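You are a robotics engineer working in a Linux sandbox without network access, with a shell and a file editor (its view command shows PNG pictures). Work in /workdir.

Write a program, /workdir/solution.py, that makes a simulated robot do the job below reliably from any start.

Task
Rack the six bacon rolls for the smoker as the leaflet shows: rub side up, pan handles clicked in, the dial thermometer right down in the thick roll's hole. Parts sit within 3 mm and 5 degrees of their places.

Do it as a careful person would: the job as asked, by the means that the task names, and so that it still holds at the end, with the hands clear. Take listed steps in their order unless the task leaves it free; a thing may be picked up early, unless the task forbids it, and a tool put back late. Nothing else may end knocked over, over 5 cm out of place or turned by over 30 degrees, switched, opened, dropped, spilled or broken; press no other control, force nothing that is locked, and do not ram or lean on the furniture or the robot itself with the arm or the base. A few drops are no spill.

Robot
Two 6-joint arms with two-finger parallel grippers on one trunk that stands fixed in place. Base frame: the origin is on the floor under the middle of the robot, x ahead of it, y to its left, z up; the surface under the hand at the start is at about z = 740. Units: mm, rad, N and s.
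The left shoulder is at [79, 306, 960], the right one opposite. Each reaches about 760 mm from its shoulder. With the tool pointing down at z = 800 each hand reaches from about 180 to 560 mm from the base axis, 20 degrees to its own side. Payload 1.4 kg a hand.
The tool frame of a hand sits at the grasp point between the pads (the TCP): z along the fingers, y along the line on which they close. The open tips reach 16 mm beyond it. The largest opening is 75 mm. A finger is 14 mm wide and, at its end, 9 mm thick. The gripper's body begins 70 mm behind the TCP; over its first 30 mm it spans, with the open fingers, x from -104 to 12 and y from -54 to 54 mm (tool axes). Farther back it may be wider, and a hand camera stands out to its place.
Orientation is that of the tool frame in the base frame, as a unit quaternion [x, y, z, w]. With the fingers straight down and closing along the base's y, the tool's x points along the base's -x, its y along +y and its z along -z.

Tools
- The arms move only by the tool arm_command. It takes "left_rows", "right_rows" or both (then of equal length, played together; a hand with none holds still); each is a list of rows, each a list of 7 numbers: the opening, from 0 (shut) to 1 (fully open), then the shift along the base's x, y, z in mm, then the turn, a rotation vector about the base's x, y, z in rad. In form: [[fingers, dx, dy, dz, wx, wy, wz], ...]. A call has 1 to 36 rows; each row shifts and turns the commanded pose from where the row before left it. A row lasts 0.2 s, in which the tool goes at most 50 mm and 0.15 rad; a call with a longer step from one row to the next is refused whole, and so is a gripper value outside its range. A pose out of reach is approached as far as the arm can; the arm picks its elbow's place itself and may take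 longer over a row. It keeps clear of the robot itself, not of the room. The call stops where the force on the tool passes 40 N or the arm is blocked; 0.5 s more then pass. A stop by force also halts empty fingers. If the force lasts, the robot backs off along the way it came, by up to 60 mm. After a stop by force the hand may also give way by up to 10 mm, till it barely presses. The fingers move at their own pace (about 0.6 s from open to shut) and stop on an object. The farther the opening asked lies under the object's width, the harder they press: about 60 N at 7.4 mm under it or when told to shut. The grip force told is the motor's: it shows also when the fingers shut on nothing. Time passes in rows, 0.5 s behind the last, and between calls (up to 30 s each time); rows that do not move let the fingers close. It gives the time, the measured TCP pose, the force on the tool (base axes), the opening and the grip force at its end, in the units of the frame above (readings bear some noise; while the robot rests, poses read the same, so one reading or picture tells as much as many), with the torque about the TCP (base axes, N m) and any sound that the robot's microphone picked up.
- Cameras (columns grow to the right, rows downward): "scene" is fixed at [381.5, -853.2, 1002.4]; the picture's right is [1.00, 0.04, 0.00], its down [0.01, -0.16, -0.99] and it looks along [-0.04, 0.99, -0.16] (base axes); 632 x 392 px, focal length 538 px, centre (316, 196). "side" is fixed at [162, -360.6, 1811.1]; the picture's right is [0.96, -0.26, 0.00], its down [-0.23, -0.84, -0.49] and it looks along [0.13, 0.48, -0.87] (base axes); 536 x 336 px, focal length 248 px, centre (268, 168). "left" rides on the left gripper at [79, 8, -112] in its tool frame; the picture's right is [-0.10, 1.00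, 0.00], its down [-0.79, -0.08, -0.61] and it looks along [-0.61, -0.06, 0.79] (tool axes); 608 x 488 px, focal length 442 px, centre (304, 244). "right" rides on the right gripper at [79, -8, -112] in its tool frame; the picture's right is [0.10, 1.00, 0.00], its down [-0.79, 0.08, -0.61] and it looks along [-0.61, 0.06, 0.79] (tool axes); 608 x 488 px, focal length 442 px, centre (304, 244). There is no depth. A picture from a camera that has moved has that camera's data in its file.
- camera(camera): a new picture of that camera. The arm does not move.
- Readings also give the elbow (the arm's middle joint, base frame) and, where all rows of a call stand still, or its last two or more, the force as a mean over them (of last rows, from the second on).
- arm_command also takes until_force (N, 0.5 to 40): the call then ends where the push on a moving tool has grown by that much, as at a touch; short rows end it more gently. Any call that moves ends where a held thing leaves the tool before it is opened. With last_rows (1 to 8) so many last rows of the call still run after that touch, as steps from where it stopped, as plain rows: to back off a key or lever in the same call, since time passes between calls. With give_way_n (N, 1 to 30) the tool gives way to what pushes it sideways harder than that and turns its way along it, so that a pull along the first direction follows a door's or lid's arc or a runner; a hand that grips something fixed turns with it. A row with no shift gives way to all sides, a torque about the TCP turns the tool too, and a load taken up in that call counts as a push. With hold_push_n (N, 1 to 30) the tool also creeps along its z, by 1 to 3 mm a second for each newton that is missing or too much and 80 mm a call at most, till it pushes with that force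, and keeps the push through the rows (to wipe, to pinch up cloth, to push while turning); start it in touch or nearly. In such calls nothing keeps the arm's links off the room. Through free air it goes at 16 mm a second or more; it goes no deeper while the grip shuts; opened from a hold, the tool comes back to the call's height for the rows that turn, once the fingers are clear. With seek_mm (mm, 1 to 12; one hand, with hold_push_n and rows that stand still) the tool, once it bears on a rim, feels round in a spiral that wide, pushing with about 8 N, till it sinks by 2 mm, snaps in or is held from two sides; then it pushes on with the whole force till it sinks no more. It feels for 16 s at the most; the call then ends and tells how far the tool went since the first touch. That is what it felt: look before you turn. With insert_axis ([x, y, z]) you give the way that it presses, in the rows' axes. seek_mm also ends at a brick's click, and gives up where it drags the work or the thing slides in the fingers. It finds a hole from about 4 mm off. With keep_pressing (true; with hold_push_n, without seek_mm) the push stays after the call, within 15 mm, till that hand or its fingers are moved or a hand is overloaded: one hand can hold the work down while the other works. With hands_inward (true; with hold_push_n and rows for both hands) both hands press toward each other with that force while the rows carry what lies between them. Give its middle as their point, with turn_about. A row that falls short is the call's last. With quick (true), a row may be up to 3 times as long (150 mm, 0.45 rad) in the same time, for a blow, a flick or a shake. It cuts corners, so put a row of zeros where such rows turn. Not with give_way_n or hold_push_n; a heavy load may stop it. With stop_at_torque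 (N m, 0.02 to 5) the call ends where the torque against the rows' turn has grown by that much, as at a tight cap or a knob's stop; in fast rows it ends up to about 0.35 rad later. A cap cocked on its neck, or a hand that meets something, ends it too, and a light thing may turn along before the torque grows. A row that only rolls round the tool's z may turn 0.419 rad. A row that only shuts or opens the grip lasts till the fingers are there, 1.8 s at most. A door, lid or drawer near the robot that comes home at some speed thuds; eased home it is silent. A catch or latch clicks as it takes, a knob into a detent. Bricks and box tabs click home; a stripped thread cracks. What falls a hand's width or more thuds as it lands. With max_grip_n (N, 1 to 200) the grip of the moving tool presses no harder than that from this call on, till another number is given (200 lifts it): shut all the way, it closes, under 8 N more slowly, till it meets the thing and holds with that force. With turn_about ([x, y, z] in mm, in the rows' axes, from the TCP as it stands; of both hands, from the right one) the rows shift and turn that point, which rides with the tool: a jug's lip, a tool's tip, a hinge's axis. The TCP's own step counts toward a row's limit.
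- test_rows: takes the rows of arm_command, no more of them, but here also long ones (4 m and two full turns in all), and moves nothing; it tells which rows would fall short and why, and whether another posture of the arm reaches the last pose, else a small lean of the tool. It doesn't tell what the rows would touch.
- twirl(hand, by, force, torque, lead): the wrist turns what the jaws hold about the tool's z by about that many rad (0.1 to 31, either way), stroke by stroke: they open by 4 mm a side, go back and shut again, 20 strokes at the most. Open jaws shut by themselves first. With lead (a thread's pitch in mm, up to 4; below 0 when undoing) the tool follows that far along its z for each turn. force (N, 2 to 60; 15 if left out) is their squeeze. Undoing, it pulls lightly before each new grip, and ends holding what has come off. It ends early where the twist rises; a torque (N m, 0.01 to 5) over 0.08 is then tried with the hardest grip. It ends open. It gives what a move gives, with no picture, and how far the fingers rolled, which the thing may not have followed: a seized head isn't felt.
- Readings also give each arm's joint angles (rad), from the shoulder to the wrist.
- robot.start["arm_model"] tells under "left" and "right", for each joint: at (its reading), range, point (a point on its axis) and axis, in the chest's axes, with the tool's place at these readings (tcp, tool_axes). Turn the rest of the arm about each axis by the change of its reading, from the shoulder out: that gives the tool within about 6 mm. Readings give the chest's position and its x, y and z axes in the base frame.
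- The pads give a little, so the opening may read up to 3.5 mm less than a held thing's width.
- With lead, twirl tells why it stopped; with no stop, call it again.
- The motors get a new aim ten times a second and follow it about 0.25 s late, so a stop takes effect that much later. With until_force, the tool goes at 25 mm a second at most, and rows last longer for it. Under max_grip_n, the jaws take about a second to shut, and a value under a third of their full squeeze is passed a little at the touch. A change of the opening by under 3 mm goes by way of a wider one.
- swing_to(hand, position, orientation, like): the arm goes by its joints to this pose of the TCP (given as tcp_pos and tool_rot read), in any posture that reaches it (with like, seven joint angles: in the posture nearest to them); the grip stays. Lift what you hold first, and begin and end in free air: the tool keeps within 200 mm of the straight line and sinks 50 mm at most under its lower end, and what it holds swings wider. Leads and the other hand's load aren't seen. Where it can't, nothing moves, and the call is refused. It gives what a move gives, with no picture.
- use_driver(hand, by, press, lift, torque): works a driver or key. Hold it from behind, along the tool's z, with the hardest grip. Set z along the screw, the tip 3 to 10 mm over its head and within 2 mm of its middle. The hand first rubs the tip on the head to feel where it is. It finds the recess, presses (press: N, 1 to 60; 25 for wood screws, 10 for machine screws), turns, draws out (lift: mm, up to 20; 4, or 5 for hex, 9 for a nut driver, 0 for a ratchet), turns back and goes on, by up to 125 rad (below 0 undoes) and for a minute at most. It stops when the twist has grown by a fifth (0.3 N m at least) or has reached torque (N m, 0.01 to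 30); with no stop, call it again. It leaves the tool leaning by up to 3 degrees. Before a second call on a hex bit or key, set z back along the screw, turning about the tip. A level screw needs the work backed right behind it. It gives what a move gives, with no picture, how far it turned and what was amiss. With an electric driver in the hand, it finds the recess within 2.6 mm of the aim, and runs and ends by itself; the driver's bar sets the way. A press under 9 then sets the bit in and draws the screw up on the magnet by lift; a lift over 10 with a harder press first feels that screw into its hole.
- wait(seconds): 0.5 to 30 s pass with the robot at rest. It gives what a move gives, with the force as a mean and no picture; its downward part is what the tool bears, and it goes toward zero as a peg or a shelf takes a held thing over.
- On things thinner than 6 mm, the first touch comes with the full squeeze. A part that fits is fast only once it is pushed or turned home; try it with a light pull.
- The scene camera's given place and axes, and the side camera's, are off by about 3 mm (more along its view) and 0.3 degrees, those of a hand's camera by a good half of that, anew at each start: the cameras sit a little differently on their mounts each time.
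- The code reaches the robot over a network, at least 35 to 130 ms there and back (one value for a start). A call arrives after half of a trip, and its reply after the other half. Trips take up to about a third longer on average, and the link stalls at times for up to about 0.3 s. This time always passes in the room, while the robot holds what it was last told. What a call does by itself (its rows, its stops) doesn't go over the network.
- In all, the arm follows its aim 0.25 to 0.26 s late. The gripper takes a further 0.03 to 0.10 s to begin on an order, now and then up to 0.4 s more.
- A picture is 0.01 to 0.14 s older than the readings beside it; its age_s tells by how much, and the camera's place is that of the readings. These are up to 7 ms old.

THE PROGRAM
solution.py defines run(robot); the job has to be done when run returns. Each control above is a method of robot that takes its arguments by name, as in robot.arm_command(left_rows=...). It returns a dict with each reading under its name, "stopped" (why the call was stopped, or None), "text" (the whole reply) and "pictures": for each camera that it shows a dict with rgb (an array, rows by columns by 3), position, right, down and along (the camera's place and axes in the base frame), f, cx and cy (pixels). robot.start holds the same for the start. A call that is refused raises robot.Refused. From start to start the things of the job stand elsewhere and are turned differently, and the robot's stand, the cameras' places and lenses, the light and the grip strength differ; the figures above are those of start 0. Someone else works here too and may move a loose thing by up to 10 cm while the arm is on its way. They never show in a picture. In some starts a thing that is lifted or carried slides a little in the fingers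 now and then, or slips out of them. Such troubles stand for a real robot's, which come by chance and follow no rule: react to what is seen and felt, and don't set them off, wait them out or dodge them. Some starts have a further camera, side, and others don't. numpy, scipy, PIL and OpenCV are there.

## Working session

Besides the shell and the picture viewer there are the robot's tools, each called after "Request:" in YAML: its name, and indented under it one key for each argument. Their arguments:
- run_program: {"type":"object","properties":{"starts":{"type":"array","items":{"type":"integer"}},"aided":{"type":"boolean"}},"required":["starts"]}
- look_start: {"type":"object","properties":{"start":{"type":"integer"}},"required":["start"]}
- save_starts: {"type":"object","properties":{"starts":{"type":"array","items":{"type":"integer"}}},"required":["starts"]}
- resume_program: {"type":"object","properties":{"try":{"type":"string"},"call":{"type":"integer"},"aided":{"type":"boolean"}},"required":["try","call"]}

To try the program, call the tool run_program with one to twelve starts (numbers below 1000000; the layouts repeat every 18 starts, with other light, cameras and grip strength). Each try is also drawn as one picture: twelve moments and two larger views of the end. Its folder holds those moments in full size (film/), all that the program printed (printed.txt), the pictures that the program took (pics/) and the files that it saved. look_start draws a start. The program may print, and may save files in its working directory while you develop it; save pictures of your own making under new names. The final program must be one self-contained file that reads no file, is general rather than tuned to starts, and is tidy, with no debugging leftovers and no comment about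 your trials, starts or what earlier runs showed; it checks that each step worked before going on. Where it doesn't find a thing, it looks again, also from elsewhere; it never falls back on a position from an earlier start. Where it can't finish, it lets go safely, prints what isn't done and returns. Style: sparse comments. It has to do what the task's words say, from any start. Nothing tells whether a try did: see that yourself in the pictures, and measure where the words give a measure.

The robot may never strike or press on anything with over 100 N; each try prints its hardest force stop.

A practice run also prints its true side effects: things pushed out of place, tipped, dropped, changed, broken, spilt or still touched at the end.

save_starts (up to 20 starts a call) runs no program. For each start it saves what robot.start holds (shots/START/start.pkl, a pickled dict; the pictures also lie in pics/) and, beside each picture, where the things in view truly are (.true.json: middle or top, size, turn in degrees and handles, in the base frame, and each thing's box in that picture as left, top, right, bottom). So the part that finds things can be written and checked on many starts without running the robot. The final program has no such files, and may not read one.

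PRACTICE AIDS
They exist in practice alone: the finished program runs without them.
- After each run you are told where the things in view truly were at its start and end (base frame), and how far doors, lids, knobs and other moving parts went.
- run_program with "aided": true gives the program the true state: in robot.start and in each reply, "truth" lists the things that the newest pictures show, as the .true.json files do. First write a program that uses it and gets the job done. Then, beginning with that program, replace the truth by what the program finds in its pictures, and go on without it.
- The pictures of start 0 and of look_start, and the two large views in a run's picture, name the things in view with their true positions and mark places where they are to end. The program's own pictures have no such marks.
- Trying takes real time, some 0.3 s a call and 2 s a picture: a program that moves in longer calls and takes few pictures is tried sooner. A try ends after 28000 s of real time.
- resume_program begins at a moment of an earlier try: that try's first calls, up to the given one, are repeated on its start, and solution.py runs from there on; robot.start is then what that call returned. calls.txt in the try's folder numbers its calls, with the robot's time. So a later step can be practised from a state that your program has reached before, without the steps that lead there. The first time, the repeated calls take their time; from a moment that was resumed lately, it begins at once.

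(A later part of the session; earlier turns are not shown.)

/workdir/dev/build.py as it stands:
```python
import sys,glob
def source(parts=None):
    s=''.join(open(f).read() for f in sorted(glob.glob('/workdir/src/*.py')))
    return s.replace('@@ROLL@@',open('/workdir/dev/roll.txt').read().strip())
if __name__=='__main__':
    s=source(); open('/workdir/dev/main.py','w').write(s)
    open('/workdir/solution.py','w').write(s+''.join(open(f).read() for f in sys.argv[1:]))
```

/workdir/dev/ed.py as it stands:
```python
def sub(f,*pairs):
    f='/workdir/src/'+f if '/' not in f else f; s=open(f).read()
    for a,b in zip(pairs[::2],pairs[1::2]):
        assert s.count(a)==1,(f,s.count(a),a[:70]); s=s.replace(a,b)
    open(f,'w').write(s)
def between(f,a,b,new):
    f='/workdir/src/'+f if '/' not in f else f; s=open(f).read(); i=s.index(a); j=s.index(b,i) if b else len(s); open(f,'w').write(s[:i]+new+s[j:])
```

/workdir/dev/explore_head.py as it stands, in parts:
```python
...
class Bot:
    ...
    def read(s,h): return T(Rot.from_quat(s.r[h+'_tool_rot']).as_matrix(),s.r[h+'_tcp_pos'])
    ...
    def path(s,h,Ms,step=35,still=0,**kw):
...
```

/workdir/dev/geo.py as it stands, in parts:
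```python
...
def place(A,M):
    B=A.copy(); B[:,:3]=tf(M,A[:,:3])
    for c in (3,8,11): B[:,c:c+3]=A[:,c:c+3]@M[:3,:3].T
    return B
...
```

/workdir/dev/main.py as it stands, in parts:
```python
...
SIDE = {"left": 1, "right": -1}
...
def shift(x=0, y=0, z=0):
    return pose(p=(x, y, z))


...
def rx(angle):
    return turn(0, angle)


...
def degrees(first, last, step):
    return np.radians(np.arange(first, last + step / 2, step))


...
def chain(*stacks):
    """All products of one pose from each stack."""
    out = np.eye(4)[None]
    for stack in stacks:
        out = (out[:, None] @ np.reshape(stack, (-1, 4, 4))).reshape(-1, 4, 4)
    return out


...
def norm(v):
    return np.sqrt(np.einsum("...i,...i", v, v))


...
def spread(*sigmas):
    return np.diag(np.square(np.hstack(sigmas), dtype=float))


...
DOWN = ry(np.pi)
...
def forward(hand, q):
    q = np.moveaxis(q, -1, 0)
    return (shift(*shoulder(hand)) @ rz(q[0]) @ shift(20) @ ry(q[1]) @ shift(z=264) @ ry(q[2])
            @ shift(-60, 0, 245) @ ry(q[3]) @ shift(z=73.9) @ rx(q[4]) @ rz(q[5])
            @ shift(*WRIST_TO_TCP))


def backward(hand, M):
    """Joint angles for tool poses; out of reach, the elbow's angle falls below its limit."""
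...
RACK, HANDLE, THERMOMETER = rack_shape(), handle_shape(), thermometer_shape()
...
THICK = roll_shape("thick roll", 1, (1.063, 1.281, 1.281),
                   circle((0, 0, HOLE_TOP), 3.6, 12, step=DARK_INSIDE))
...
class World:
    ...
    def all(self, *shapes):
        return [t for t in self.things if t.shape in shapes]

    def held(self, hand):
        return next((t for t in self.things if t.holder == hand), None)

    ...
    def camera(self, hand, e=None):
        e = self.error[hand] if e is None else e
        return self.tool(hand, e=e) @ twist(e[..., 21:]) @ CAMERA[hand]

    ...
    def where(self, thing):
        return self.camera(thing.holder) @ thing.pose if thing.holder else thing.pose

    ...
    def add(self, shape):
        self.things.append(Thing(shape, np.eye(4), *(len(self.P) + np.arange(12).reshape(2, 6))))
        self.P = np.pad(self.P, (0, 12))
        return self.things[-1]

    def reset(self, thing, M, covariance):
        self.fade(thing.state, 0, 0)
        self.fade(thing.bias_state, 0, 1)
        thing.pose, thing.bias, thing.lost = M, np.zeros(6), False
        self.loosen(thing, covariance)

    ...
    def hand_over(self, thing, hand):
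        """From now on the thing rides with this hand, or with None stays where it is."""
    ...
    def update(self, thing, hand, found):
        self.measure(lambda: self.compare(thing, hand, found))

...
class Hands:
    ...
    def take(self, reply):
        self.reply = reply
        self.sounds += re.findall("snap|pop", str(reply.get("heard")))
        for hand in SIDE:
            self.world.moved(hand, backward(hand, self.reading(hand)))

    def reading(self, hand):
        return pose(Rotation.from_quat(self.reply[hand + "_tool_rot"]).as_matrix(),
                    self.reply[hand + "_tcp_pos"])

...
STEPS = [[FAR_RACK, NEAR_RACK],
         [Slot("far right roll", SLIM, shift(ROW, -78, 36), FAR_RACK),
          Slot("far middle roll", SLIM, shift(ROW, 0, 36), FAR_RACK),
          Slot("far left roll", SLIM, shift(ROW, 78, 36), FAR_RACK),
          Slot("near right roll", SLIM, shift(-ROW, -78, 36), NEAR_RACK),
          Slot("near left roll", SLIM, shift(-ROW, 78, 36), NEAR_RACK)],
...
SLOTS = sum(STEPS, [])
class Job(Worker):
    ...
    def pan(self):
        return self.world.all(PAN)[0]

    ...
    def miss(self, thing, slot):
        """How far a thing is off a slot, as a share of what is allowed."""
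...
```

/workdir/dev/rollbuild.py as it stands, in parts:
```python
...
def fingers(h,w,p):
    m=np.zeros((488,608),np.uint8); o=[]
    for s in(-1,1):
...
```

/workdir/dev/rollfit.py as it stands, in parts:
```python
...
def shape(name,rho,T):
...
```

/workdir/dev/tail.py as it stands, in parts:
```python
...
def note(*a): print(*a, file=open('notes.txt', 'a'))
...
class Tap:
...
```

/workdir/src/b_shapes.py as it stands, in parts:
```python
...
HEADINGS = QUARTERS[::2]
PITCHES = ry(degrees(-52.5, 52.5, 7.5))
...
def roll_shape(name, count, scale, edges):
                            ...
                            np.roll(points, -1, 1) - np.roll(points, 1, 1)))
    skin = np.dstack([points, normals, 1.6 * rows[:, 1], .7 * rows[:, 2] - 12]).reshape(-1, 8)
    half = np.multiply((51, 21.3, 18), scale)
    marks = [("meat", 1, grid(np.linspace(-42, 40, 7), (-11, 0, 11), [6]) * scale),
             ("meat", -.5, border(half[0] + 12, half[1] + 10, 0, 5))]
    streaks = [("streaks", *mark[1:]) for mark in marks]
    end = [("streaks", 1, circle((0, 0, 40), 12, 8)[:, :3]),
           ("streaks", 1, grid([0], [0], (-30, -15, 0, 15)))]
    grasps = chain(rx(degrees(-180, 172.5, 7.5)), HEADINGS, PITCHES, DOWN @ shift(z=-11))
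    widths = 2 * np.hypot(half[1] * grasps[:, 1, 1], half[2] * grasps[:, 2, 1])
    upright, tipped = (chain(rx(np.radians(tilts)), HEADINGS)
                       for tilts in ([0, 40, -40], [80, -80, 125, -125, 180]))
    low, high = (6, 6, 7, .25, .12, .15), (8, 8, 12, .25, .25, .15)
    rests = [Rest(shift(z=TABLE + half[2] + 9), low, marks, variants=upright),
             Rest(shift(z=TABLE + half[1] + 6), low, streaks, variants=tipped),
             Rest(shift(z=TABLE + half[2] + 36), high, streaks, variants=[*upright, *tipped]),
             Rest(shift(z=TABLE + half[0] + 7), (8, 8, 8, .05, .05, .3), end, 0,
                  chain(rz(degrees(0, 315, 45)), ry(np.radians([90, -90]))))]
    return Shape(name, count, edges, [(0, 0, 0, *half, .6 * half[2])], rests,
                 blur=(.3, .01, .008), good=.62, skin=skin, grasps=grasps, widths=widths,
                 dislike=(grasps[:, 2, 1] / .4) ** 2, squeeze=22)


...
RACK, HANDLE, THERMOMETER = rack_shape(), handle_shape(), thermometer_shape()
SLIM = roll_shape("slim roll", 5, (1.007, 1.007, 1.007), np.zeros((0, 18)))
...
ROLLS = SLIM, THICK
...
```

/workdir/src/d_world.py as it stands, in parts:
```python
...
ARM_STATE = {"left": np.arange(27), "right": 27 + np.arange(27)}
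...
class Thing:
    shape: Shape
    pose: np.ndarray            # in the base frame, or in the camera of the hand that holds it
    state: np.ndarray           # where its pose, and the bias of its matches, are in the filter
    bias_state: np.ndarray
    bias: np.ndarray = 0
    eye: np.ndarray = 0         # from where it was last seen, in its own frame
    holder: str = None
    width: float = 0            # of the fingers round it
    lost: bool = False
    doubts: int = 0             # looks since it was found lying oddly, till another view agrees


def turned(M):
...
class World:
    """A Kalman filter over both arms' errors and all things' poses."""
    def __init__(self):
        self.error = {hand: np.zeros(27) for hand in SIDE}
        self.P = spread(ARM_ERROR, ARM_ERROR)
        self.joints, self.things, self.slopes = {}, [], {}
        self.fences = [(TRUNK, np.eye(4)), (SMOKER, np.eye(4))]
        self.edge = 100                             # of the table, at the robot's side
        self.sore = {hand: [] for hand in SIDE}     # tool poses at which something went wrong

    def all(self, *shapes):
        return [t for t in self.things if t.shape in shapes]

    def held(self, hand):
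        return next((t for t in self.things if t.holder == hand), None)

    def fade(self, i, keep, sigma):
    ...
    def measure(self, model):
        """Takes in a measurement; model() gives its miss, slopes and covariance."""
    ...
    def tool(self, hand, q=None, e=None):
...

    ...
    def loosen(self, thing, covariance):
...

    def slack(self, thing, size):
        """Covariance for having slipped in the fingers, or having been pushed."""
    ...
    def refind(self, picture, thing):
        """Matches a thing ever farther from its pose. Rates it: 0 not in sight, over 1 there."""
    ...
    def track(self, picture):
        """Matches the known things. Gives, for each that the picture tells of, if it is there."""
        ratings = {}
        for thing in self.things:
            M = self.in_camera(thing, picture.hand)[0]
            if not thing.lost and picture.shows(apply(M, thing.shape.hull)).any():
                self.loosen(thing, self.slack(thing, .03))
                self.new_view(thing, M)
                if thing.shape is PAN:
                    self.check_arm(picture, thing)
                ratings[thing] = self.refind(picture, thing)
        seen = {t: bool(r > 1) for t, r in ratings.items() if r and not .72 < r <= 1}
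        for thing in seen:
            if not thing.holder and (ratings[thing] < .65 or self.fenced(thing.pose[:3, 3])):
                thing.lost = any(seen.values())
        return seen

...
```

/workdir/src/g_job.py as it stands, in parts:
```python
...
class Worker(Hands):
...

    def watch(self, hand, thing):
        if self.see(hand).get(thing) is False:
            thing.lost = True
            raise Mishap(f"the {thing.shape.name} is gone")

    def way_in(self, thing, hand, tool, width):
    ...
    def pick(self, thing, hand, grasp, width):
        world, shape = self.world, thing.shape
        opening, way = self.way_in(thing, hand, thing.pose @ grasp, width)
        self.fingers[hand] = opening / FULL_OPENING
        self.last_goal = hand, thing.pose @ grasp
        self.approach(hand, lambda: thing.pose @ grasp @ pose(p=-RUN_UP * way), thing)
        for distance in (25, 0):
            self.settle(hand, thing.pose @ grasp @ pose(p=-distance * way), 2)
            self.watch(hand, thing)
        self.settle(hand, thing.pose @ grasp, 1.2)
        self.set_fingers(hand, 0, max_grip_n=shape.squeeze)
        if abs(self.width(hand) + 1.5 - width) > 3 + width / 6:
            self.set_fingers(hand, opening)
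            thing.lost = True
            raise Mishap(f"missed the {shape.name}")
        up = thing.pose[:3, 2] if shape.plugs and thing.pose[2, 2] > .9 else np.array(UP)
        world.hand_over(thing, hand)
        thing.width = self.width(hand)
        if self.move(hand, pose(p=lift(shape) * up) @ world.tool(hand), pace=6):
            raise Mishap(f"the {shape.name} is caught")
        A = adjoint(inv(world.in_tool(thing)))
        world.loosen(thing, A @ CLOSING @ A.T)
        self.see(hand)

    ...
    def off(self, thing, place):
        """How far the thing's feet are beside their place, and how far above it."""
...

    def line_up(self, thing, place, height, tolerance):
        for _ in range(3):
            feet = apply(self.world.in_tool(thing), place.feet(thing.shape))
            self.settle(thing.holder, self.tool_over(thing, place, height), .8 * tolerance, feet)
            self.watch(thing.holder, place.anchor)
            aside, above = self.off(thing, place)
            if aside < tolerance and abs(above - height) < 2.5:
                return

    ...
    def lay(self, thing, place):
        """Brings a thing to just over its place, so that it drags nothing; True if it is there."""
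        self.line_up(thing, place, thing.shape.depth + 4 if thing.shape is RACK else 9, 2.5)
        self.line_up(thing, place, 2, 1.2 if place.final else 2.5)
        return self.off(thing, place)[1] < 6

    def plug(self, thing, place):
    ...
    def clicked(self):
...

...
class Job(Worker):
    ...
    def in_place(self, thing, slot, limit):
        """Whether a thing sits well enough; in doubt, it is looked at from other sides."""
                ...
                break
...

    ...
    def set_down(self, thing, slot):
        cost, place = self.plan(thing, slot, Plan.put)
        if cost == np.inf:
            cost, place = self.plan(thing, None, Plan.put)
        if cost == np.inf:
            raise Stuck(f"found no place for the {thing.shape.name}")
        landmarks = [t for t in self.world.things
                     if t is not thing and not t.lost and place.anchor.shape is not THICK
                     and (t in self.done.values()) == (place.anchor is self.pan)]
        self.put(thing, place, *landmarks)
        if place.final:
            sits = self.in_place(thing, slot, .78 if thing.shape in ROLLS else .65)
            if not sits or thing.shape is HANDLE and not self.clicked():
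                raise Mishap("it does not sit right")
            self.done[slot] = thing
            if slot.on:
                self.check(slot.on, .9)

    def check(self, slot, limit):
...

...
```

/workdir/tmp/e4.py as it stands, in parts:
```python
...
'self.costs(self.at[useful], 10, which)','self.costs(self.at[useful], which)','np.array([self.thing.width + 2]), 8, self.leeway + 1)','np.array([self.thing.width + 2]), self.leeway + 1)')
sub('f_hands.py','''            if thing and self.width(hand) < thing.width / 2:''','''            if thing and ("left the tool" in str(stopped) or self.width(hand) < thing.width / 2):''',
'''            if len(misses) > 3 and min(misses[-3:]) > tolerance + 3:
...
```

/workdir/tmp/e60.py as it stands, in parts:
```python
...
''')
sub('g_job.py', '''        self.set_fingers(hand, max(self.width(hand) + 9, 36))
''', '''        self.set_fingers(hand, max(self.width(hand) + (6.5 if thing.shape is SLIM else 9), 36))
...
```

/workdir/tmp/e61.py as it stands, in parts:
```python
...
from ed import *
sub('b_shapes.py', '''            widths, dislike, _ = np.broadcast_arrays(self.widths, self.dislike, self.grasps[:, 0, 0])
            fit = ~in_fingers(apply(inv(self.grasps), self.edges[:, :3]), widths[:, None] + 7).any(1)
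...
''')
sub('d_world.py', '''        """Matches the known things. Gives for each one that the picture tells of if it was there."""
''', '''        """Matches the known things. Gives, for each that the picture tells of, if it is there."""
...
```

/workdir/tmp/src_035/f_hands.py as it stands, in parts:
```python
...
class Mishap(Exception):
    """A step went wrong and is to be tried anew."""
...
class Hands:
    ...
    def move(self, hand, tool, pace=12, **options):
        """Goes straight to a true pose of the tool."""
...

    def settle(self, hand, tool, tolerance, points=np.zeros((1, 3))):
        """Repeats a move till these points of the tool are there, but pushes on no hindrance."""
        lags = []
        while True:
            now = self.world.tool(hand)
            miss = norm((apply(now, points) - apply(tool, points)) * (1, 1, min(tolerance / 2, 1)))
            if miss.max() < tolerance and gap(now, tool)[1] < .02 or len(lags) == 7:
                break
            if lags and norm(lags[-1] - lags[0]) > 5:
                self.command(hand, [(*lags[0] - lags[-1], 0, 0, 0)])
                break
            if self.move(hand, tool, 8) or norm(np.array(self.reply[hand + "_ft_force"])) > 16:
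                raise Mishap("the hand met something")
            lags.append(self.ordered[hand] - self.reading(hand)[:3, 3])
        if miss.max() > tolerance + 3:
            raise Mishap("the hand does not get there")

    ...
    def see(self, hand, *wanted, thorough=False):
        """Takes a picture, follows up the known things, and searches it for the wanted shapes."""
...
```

```bash
cd /workdir && cat > tmp/e62.py <<'E'
import sys; sys.path.insert(0,'/workdir/dev')
from ed import *
sub('d_world.py', '''        self.sore = {hand: [] for hand in SIDE}     # tool poses at which something went wrong
''', '''        self.sore = {hand: [] for hand in SIDE}     # tool poses at which something went wrong
        for hand, s in SIDE.items():
            # Taken together, the errors leave a tool within millimetres of where it is read.
            q, J = backward(hand, shift(380, 150 * s, 800) @ DOWN), np.zeros((2, len(self.P)))
            nudged = self.tool(hand, q, 1e-5 * np.eye(27)) - forward(hand, q)
            J[:, ARM_STATE[hand]] = nudged[:, :2, 3].T * 1e5
            self.measure(lambda: (np.zeros(2), J, spread(6, 6)))
''', '''                ratings[thing] = self.refind(picture, thing)
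''', '''                ratings[thing] = self.refind(picture, thing)
                if thing.holder and 0 < ratings[thing] <= 1:
                    self.loosen(thing, self.slack(thing, 3))
''', '''    doubts: int = 0             # looks since it was found lying oddly, till another view agrees
''', '''    doubts: int = 0             # looks since it was found lying oddly, till another view agrees
    misses: int = 0             # how often it could not be made out between the fingers
''')
sub('b_shapes.py', '''    grasps = chain(rx(degrees(-180, 172.5, 7.5)), HEADINGS, PITCHES, DOWN @ shift(z=-11))
    widths = 2 * np.hypot(half[1] * grasps[:, 1, 1], half[2] * grasps[:, 2, 1])
''', '''    grasps = np.vstack([chain(shift(x), rx(degrees(-180, 172.5, 7.5)), HEADINGS, pitches,
                              DOWN @ shift(z=-11))
                        for x, pitches in ((0, PITCHES), (24, PITCHES[1::2]), (-24, PITCHES[1::2]))])
    widths = 2 * np.hypot(half[1] * grasps[:, 1, 1], half[2] * grasps[:, 2, 1])
    dislike = (grasps[:, 2, 1] / .4) ** 2 + 8 * (abs(grasps[:, 0, 3]) > 12)
''', '''                 dislike=(grasps[:, 2, 1] / .4) ** 2, squeeze=22)''', '''                 dislike=dislike, squeeze=22)''')
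sub('f_hands.py', '''            if self.move(hand, tool, 8) or norm(np.array(self.reply[hand + "_ft_force"])) > 16:
''', '''            stopped = self.move(hand, tool, 8, until_force=18)
            if stopped or norm(np.array(self.reply[hand + "_ft_force"])) > 16:
''')
sub('g_job.py', '''    def watch(self, hand, thing):
        if self.see(hand).get(thing) is False:
            thing.lost = True
            raise Mishap(f"the {thing.shape.name} is gone")
''', '''    def watch(self, hand, thing, strict=False):
        """Takes a picture in which the thing must not be missing, or if strict, must be seen."""
        seen = self.see(hand)
        if not seen.get(thing, not strict):
            thing.lost = True
            thing.misses += thing not in seen
            raise Mishap(f"the {thing.shape.name} is gone")
        return seen
''', '''            self.watch(hand, thing)
        self.settle(hand, thing.pose @ grasp, 1.2)''', '''            self.watch(hand, thing, strict=thing.misses < 2)
        self.settle(hand, thing.pose @ grasp, 1.2)''', '''            self.watch(thing.holder, place.anchor)
            aside, above = self.off(thing, place)
            if aside < tolerance and abs(above - height) < 2.5:
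''', '''            seen = self.watch(thing.holder, place.anchor)
            aside, above = self.off(thing, place)
            if seen.get(thing) and aside < tolerance and abs(above - height) < 2.5:
''', '''        self.line_up(thing, place, thing.shape.depth + 4 if thing.shape is RACK else 9, 2.5)
        self.line_up(thing, place, 2, 1.2 if place.final else 2.5)
        return self.off(thing, place)[1] < 6
''', '''        high, low = (RACK.depth + 4, 2) if thing.shape is RACK else (10, 3)
        self.line_up(thing, place, high, 2.5)
        self.line_up(thing, place, low, 1.2 if place.final else 2.5)
        return self.off(thing, place)[1] < low + 4
''', '''        if place.final:
            sits = self.in_place(thing, slot, .78 if thing.shape in ROLLS else .65)
            if not sits or thing.shape is HANDLE and not self.clicked():
                raise Mishap("it does not sit right")
            self.done[slot] = thing
            if slot.on:
                self.check(slot.on, .9)
''', '''        if place.final:
            sits = self.in_place(thing, slot, .78 if thing.shape in ROLLS else .65)
            if slot.on:
                self.check(slot.on, .9)
            if not sits or thing.shape is HANDLE and not self.clicked():
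                raise Mishap("it does not sit right")
            self.done[slot] = thing
''')
E
python tmp/e62.py && python dev/build.py dev/tail.py && awk 'length>100 {print FILENAME": "FNR": "length}' src/*.py; python - <<'E'
import sys; sys.path.insert(0,'dev'); from main import *
w=World(); print(np.sqrt(np.diag(w.P))[:27].round(3)); print(len(SLIM.grasps), np.unique(SLIM.grasps[:,0,3].round()))
E
grep -n "" runs/036_start200/calls.txt | sed -n '395,412p' | cut -c1-120; grep -n -B3 "PICK slim4 left w=42 at \[351.9" runs/036_start200/notes.txt | cut -c1-150
```

```text
src/b_shapes.py: 254: 101
[3.9000e-02 4.8000e-02 4.1000e-02 4.6000e-02 4.8000e-02 5.0000e-02
 0.0000e+00 1.5000e-02 1.5000e-02 1.5000e-02 1.5000e-02 0.0000e+00
 1.5424e+01 1.4444e+01 2.0000e+01 6.0000e-01 6.0000e-01 6.0000e-01
 2.0000e-03 2.0000e-03 2.0000e-03 1.8000e+00 1.8000e+00 1.8000e+00
 4.0000e-03 4.0000e-03 4.0000e-03]
2784 [-32. -30. -27. -24. -21. -18. -16.  -9.  -8.  -7.  -6.  -5.  -4.  -3.
  -1.   0.   1.   3.   4.   5.   6.   7.   8.   9.  16.  18.  21.  24.
  27.  30.  32.]
395:395 619.7 s arm_command
396:396 619.8 s camera
397:397 621.0 s arm_command
398:398 623.6 s arm_command
399:399 623.7 s camera
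400:400 628.5 s arm_command
401:401 628.6 s camera
402:402 631.3 s arm_command
403:403 632.2 s arm_command
404:404 633.2 s arm_command
405:405 634.2 s arm_command
406:406 636.6 s arm_command
407:407 640.3 s arm_command
408:408 640.4 s camera
409:409 642.9 s arm_command
410:410 643.0 s camera
411:411 645.1 s arm_command
412:412 647.5 s arm_command
302- #399 l 0.4s pan 0.91/0.1, slim1 0.91/0.7, slim2 0.90/0.9, rack0 0.96/0.3, rack1 0.93/0.1
303-  => off [-0.7  0.4  0.2 -0.1 -0.3  0. ]
304-WORK_ON near left roll
305:PICK slim4 left w=42 at [351.9 207.1 764.8] z=[0.22, 0.5, -0.84] y=[0.07, 0.85, 0.53]
```

```bash
cd /workdir && python - <<'E'
import sys; sys.path.insert(0,'/workdir/dev')
from ed import *
sub('b_shapes.py','''    grasps = np.vstack([chain(shift(x), rx(degrees(-180, 172.5, 7.5)), HEADINGS, pitches,
                              DOWN @ shift(z=-11))
                        for x, pitches in ((0, PITCHES), (24, PITCHES[1::2]), (-24, PITCHES[1::2]))])
''','''    round_it = chain(rx(degrees(-180, 172.5, 7.5)), HEADINGS)
    off_middle = chain([shift(-24), shift(24)], round_it, PITCHES[1::2])
    grasps = np.vstack([chain(round_it, PITCHES), off_middle]) @ DOWN @ shift(z=-11)
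''')
E
cat > tmp/resume.py <<'E'

_survey = Job.survey
def survey(self):
    _survey(self)
    for slot in SLOTS:
        for t in self.world.all(slot.shape):
            if (not slot.on or slot.on in self.done) and self.miss(t, slot) < 1.2: self.done[slot] = t
    note('DONE AT START', [s.name for s in self.done])
Job.survey = survey
E
python dev/build.py dev/tail.py tmp/resume.py; grep -l "resum" runs/*/calls.txt 2>/dev/null | head -3
```

```text
(no output)
```

Request:
resume_program:
  try: "036_start200"
  call: 398

```text
start 200: the program ran to its end; ended at 623 s after 0 calls; force stops 0; side effects: none; picture: runs/037_start200/film.png
truly, at the start (base frame, mm): blue drip pan middle [365.0, 42.0, 755.0], turned -90.0 degrees; wire cradle rack middle [278.0, -297.0, 763.0], turned -90.0 degrees; wire cradle rack middle [416.0, -296.0, 763.0], turned -90.0 degrees; slim bacon roll middle [265.0, 459.0, 768.0], turned -144.0 degrees; slim bacon roll middle [280.0, 342.0, 768.0], turned -93.0 degrees; slim bacon roll middle [283.0, 260.0, 768.0], turned -89.0 degrees; slim bacon roll middle [417.0, 261.0, 768.0], turned -92.0 degrees; slim bacon roll middle [419.0, 340.0, 768.0], turned -87.0 degrees; thick bacon roll middle [463.0, 483.0, 770.0], turned -174.0 degrees; dial meat thermometer middle [517.0, 253.0, 798.0], turned -90.0 degrees; red pan handle middle [512.0, -220.0, 795.0], turned 0.0 degrees; red pan handle middle [513.0, -370.0, 795.0], turned 0.0 degrees; rack board middle [376.0, -296.0, 758.0], turned -90.0 degrees; white meat board middle [382.0, 343.0, 780.0], turned -90.0 degrees
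truly, at the end (base frame, mm): blue drip pan middle [365.0, 42.0, 755.0], turned -90.0 degrees; wire cradle rack middle [427.0, 42.0, 757.0], turned -90.0 degrees; wire cradle rack middle [303.0, 39.0, 757.0], turned -90.0 degrees; slim bacon roll middle [424.0, 37.0, 776.0], turned -90.0 degrees; slim bacon roll middle [304.0, -42.0, 776.0], turned -90.0 degrees; slim bacon roll middle [334.0, 209.0, 764.0], turned -99.0 degrees; slim bacon roll middle [423.0, -39.0, 776.0], turned -90.0 degrees; slim bacon roll middle [431.0, 114.0, 776.0], turned -90.0 degrees; thick bacon roll middle [463.0, 483.0, 770.0], turned -174.0 degrees; dial meat thermometer middle [517.0, 254.0, 798.0], turned -90.0 degrees; red pan handle middle [512.0, -220.0, 795.0], turned 0.0 degrees; red pan handle middle [513.0, -370.0, 795.0], turned 0.0 degrees; rack board middle [376.0, -296.0, 758.0], turned -90.0 degrees; leaflet middle [669.0, 42.0, 873.0], turned -89.0 degrees; white meat board middle [382.0, 343.0, 780.0], turned -90.0 degrees
truly, parts that move: smoker lid turns from 0 (shut) to 102 (open) degrees: -0 at the start, -0 to -0 on the way, -0 at the end
Traceback (most recent call last):
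  File "solution.py", line 2183, in run
    try: _run(Tap(robot))
         ~~~~^^^^^^^^^^^^
  File "solution.py", line 2099, in run
    job = Job(robot)
  File "solution.py", line 1846, in __init__
    super().__init__(robot)
    ~~~~~~~~~~~~~~~~^^^^^^^
  File "solution.py", line 1443, in __init__
    self.mount = {hand: inv(self.reading(hand)) @ camera_pose(robot.start["pictures"][hand])
                                                              ~~~~~~~~~~~~~~~~~~~~~~~^^^^^^
KeyError: 'left'
```

```bash
cd /workdir && cat >> tmp/resume.py <<'E'
_init = Tap.__init__
def init(s, robot):
    _init(s, robot); r = robot.camera(camera='left'); p = dict(r['pictures']); r = robot.camera(camera='right'); p.update(r['pictures']); s.start = dict(r, pictures=p); s.n = 2
Tap.__init__ = init
E
python dev/build.py dev/tail.py tmp/resume.py
```

```text
(no output)
```

Request:
resume_program:
  try: "036_start200"
  call: 398

```text
start 200: the program ran to its end; ended at 623 s after 2 calls; force stops 0; side effects: none; picture: runs/038_start200/film.png
truly, at the start (base frame, mm): blue drip pan middle [365.0, 42.0, 755.0], turned -90.0 degrees; wire cradle rack middle [278.0, -297.0, 763.0], turned -90.0 degrees; wire cradle rack middle [416.0, -296.0, 763.0], turned -90.0 degrees; slim bacon roll middle [265.0, 459.0, 768.0], turned -144.0 degrees; slim bacon roll middle [280.0, 342.0, 768.0], turned -93.0 degrees; slim bacon roll middle [283.0, 260.0, 768.0], turned -89.0 degrees; slim bacon roll middle [417.0, 261.0, 768.0], turned -92.0 degrees; slim bacon roll middle [419.0, 340.0, 768.0], turned -87.0 degrees; thick bacon roll middle [463.0, 483.0, 770.0], turned -174.0 degrees; dial meat thermometer middle [517.0, 253.0, 798.0], turned -90.0 degrees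; red pan handle middle [512.0, -220.0, 795.0], turned 0.0 degrees; red pan handle middle [513.0, -370.0, 795.0], turned 0.0 degrees; rack board middle [376.0, -296.0, 758.0], turned -90.0 degrees; white meat board middle [382.0, 343.0, 780.0], turned -90.0 degrees
truly, at the end (base frame, mm): blue drip pan middle [365.0, 42.0, 755.0], turned -90.0 degrees; wire cradle rack middle [427.0, 42.0, 757.0], turned -90.0 degrees; wire cradle rack middle [303.0, 39.0, 757.0], turned -90.0 degrees; slim bacon roll middle [424.0, 37.0, 776.0], turned -90.0 degrees; slim bacon roll middle [304.0, -42.0, 776.0], turned -90.0 degrees; slim bacon roll middle [334.0, 209.0, 764.0], turned -99.0 degrees; slim bacon roll middle [423.0, -39.0, 776.0], turned -90.0 degrees; slim bacon roll middle [431.0, 114.0, 776.0], turned -90.0 degrees; thick bacon roll middle [463.0, 483.0, 770.0], turned -174.0 degrees; dial meat thermometer middle [517.0, 254.0, 798.0], turned -90.0 degrees; red pan handle middle [512.0, -220.0, 795.0], turned 0.0 degrees; red pan handle middle [513.0, -370.0, 795.0], turned 0.0 degrees; rack board middle [376.0, -296.0, 758.0], turned -90.0 degrees; leaflet middle [669.0, 42.0, 873.0], turned -89.0 degrees; white meat board middle [382.0, 343.0, 780.0], turned -90.0 degrees
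Traceback (most recent call last):
  File "solution.py", line 2183, in run
    try: _run(Tap(robot))
         ~~~~^^^^^^^^^^^^
  File "solution.py", line 2099, in run
    job = Job(robot)
  File "solution.py", line 1846, in __init__
    super().__init__(robot)
    ~~~~~~~~~~~~~~~~^^^^^^^
  File "solution.py", line 1439, in __init__
    self.take(robot.start)
    ~~~~~~~~~^^^^^^^^^^^^^
  File "solution.py", line 1450, in take
    self.world.moved(hand, backward(hand, self.reading(hand)))
                                          ~~~~~~~~~~~~^^^^^^
  File "solution.py", line 1453, in reading
    return pose(Rotation.from_quat(self.reply[hand + "_tool_rot"]).as_matrix(),
                                   ~~~~~~~~~~^^^^^^^^^^^^^^^^^^^^
KeyError: 'left_tool_rot'
```

```bash
cd /workdir && sed -i 's/s.start = dict(r, pictures=p)/s.start = dict(robot.start, pictures=p)/' tmp/resume.py && python dev/build.py dev/tail.py tmp/resume.py
```

```text
(no output)
```

Request:
resume_program:
  try: "036_start200"
  call: 398

```text
start 200: the program ran to its end; ended at 1025 s after 141 calls; force stops 0; side effects: none; picture: runs/039_start200/film.png
truly, at the start (base frame, mm): blue drip pan middle [365.0, 42.0, 755.0], turned -90.0 degrees; wire cradle rack middle [278.0, -297.0, 763.0], turned -90.0 degrees; wire cradle rack middle [416.0, -296.0, 763.0], turned -90.0 degrees; slim bacon roll middle [265.0, 459.0, 768.0], turned -144.0 degrees; slim bacon roll middle [280.0, 342.0, 768.0], turned -93.0 degrees; slim bacon roll middle [283.0, 260.0, 768.0], turned -89.0 degrees; slim bacon roll middle [417.0, 261.0, 768.0], turned -92.0 degrees; slim bacon roll middle [419.0, 340.0, 768.0], turned -87.0 degrees; thick bacon roll middle [463.0, 483.0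, 770.0], turned -174.0 degrees; dial meat thermometer middle [517.0, 253.0, 798.0], turned -90.0 degrees; red pan handle middle [512.0, -220.0, 795.0], turned 0.0 degrees; red pan handle middle [513.0, -370.0, 795.0], turned 0.0 degrees; rack board middle [376.0, -296.0, 758.0], turned -90.0 degrees; white meat board middle [382.0, 343.0, 780.0], turned -90.0 degrees
truly, at the end (base frame, mm): blue drip pan middle [365.0, 42.0, 755.0], turned -90.0 degrees; wire cradle rack middle [427.0, 42.0, 757.0], turned -90.0 degrees; wire cradle rack middle [303.0, 39.0, 757.0], turned -90.0 degrees; slim bacon roll middle [424.0, 37.0, 776.0], turned -90.0 degrees; slim bacon roll middle [304.0, -42.0, 776.0], turned -90.0 degrees; slim bacon roll middle [334.0, 209.0, 764.0], turned -99.0 degrees; slim bacon roll middle [423.0, -39.0, 776.0], turned -90.0 degrees; slim bacon roll middle [431.0, 114.0, 776.0], turned -90.0 degrees; thick bacon roll middle [463.0, 483.0, 770.0], turned -174.0 degrees; dial meat thermometer middle [517.0, 254.0, 798.0], turned -90.0 degrees; red pan handle middle [512.0, -220.0, 795.0], turned 0.0 degrees; red pan handle middle [513.0, -370.0, 795.0], turned 0.0 degrees; white meat board middle [382.0, 343.0, 780.0], turned -90.0 degrees; rack board middle [376.0, -296.0, 758.0], turned -90.0 degrees
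truly, parts that move: smoker lid turns from 0 (shut) to 102 (open) degrees: -0 at the start, -0 to -0 on the way, -0 at the end; smoker chimney cap turns from 0 (shut) to 100 (open) degrees: 100 at the start, 100 to 100 on the way, 100 at the end
Stopped: not found: rack. Not done: far rack, near rack, far right roll, far middle roll, far left roll, near right roll, near left roll, thick roll, thermometer, left handle, right handle
```

```bash
cd /workdir && cat >> tmp/resume.py <<'E'
_search = Job.search
def search(self, near, *wanted):
    w = self.world
    if [RACK] in wanted and not w.all(RACK):
        for slot in STEPS[0]:
            t = w.add(RACK); w.reset(t, self.pan.pose @ slot.offset, w.slack(t, 2))
    _search(self, near, *wanted)
Job.search = search
E
sed -i 's/self.miss(t, slot) < 1.2/self.miss(t, slot) < 3/' tmp/resume.py; cat >> tmp/resume.py <<'E'
Job.check = lambda *a: None
E
python dev/build.py dev/tail.py tmp/resume.py
```

```text
(no output)
```

Request:
resume_program:
  try: "036_start200"
  call: 398

```text
start 200: the program ran to its end; ended at 1092 s after 236 calls; force stops 0; side effects: none; picture: runs/040_start200/film.png
truly, at the start (base frame, mm): blue drip pan middle [365.0, 42.0, 755.0], turned -90.0 degrees; wire cradle rack middle [278.0, -297.0, 763.0], turned -90.0 degrees; wire cradle rack middle [416.0, -296.0, 763.0], turned -90.0 degrees; slim bacon roll middle [265.0, 459.0, 768.0], turned -144.0 degrees; slim bacon roll middle [280.0, 342.0, 768.0], turned -93.0 degrees; slim bacon roll middle [283.0, 260.0, 768.0], turned -89.0 degrees; slim bacon roll middle [417.0, 261.0, 768.0], turned -92.0 degrees; slim bacon roll middle [419.0, 340.0, 768.0], turned -87.0 degrees; thick bacon roll middle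 [463.0, 483.0, 770.0], turned -174.0 degrees; dial meat thermometer middle [517.0, 253.0, 798.0], turned -90.0 degrees; red pan handle middle [512.0, -220.0, 795.0], turned 0.0 degrees; red pan handle middle [513.0, -370.0, 795.0], turned 0.0 degrees; rack board middle [376.0, -296.0, 758.0], turned -90.0 degrees; white meat board middle [382.0, 343.0, 780.0], turned -90.0 degrees
truly, at the end (base frame, mm): blue drip pan middle [365.0, 42.0, 755.0], turned -90.0 degrees; wire cradle rack middle [427.0, 42.0, 757.0], turned -90.0 degrees; wire cradle rack middle [303.0, 39.0, 757.0], turned -90.0 degrees; slim bacon roll middle [424.0, 37.0, 776.0], turned -90.0 degrees; slim bacon roll middle [304.0, -42.0, 776.0], turned -90.0 degrees; slim bacon roll middle [304.0, 119.0, 776.0], turned -90.0 degrees; slim bacon roll middle [423.0, -39.0, 776.0], turned -90.0 degrees; slim bacon roll middle [431.0, 114.0, 776.0], turned -90.0 degrees; thick bacon roll middle [305.0, 40.0, 781.0], turned -90.0 degrees; dial meat thermometer middle [304.0, 39.0, 810.0], turned -122.0 degrees; red pan handle middle [365.0, -97.0, 789.0], turned 89.0 degrees; red pan handle middle [365.0, 181.0, 789.0], turned 90.0 degrees; white meat board middle [382.0, 343.0, 780.0], turned -90.0 degrees; rack board middle [376.0, -296.0, 758.0], turned -90.0 degrees
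truly, parts that move: smoker lid turns from 0 (shut) to 102 (open) degrees: -0 at the start, -0 to -0 on the way, -0 at the end; smoker chimney cap turns from 0 (shut) to 100 (open) degrees: 100 at the start, 100 to 100 on the way, 100 at the end
near left roll: it does not sit right
thick roll: it does not sit right
```

```bash
cd /workdir && cat > tmp/drop2.py <<'E'

CHANCE = {RACK: .35, SLIM: .4, THICK: .5, THERMOMETER: 0, HANDLE: 0}
_put2, _command = Job.put, Hands.command
def put2(self, t, p, *a):
    st = self.__dict__.setdefault('st', dict(n=0, rng=np.random.default_rng(int(self.robot.start['pictures']['left']['rgb'].sum()) % 100000)))
    st['armed'] = st['n'] < 7 and st['rng'].random() < CHANCE[t.shape]
    return _put2(self, t, p, *a)
def command(self, hand, steps, **k):
    st = self.__dict__.get('st'); t = self.world.held(hand)
    if st and st.get('armed') and t:
        st['armed'] = False
        if len(steps) > 9:
            st['n'] += 1; j = int(st['rng'].integers(3, min(len(steps) - 3, 32)))
            rows = [[0. if i < j else 1., *map(float, s)] for i, s in enumerate(steps[:j + 2])]
            self.take(self.robot.arm_command(**{hand + '_rows': rows})); self.fingers[hand] = 1.
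            note('DROP', t.shape.name, self.world.where(t)[:3, 3]); self.world.hand_over(t, None); self.aim[hand], t.lost = self.reading(hand), True
            raise Mishap('dropped')
    return _command(self, hand, steps, **k)
Job.put, Hands.command = put2, command
E
python dev/build.py dev/tail.py tmp/drop2.py
```

```text
(no output)
```

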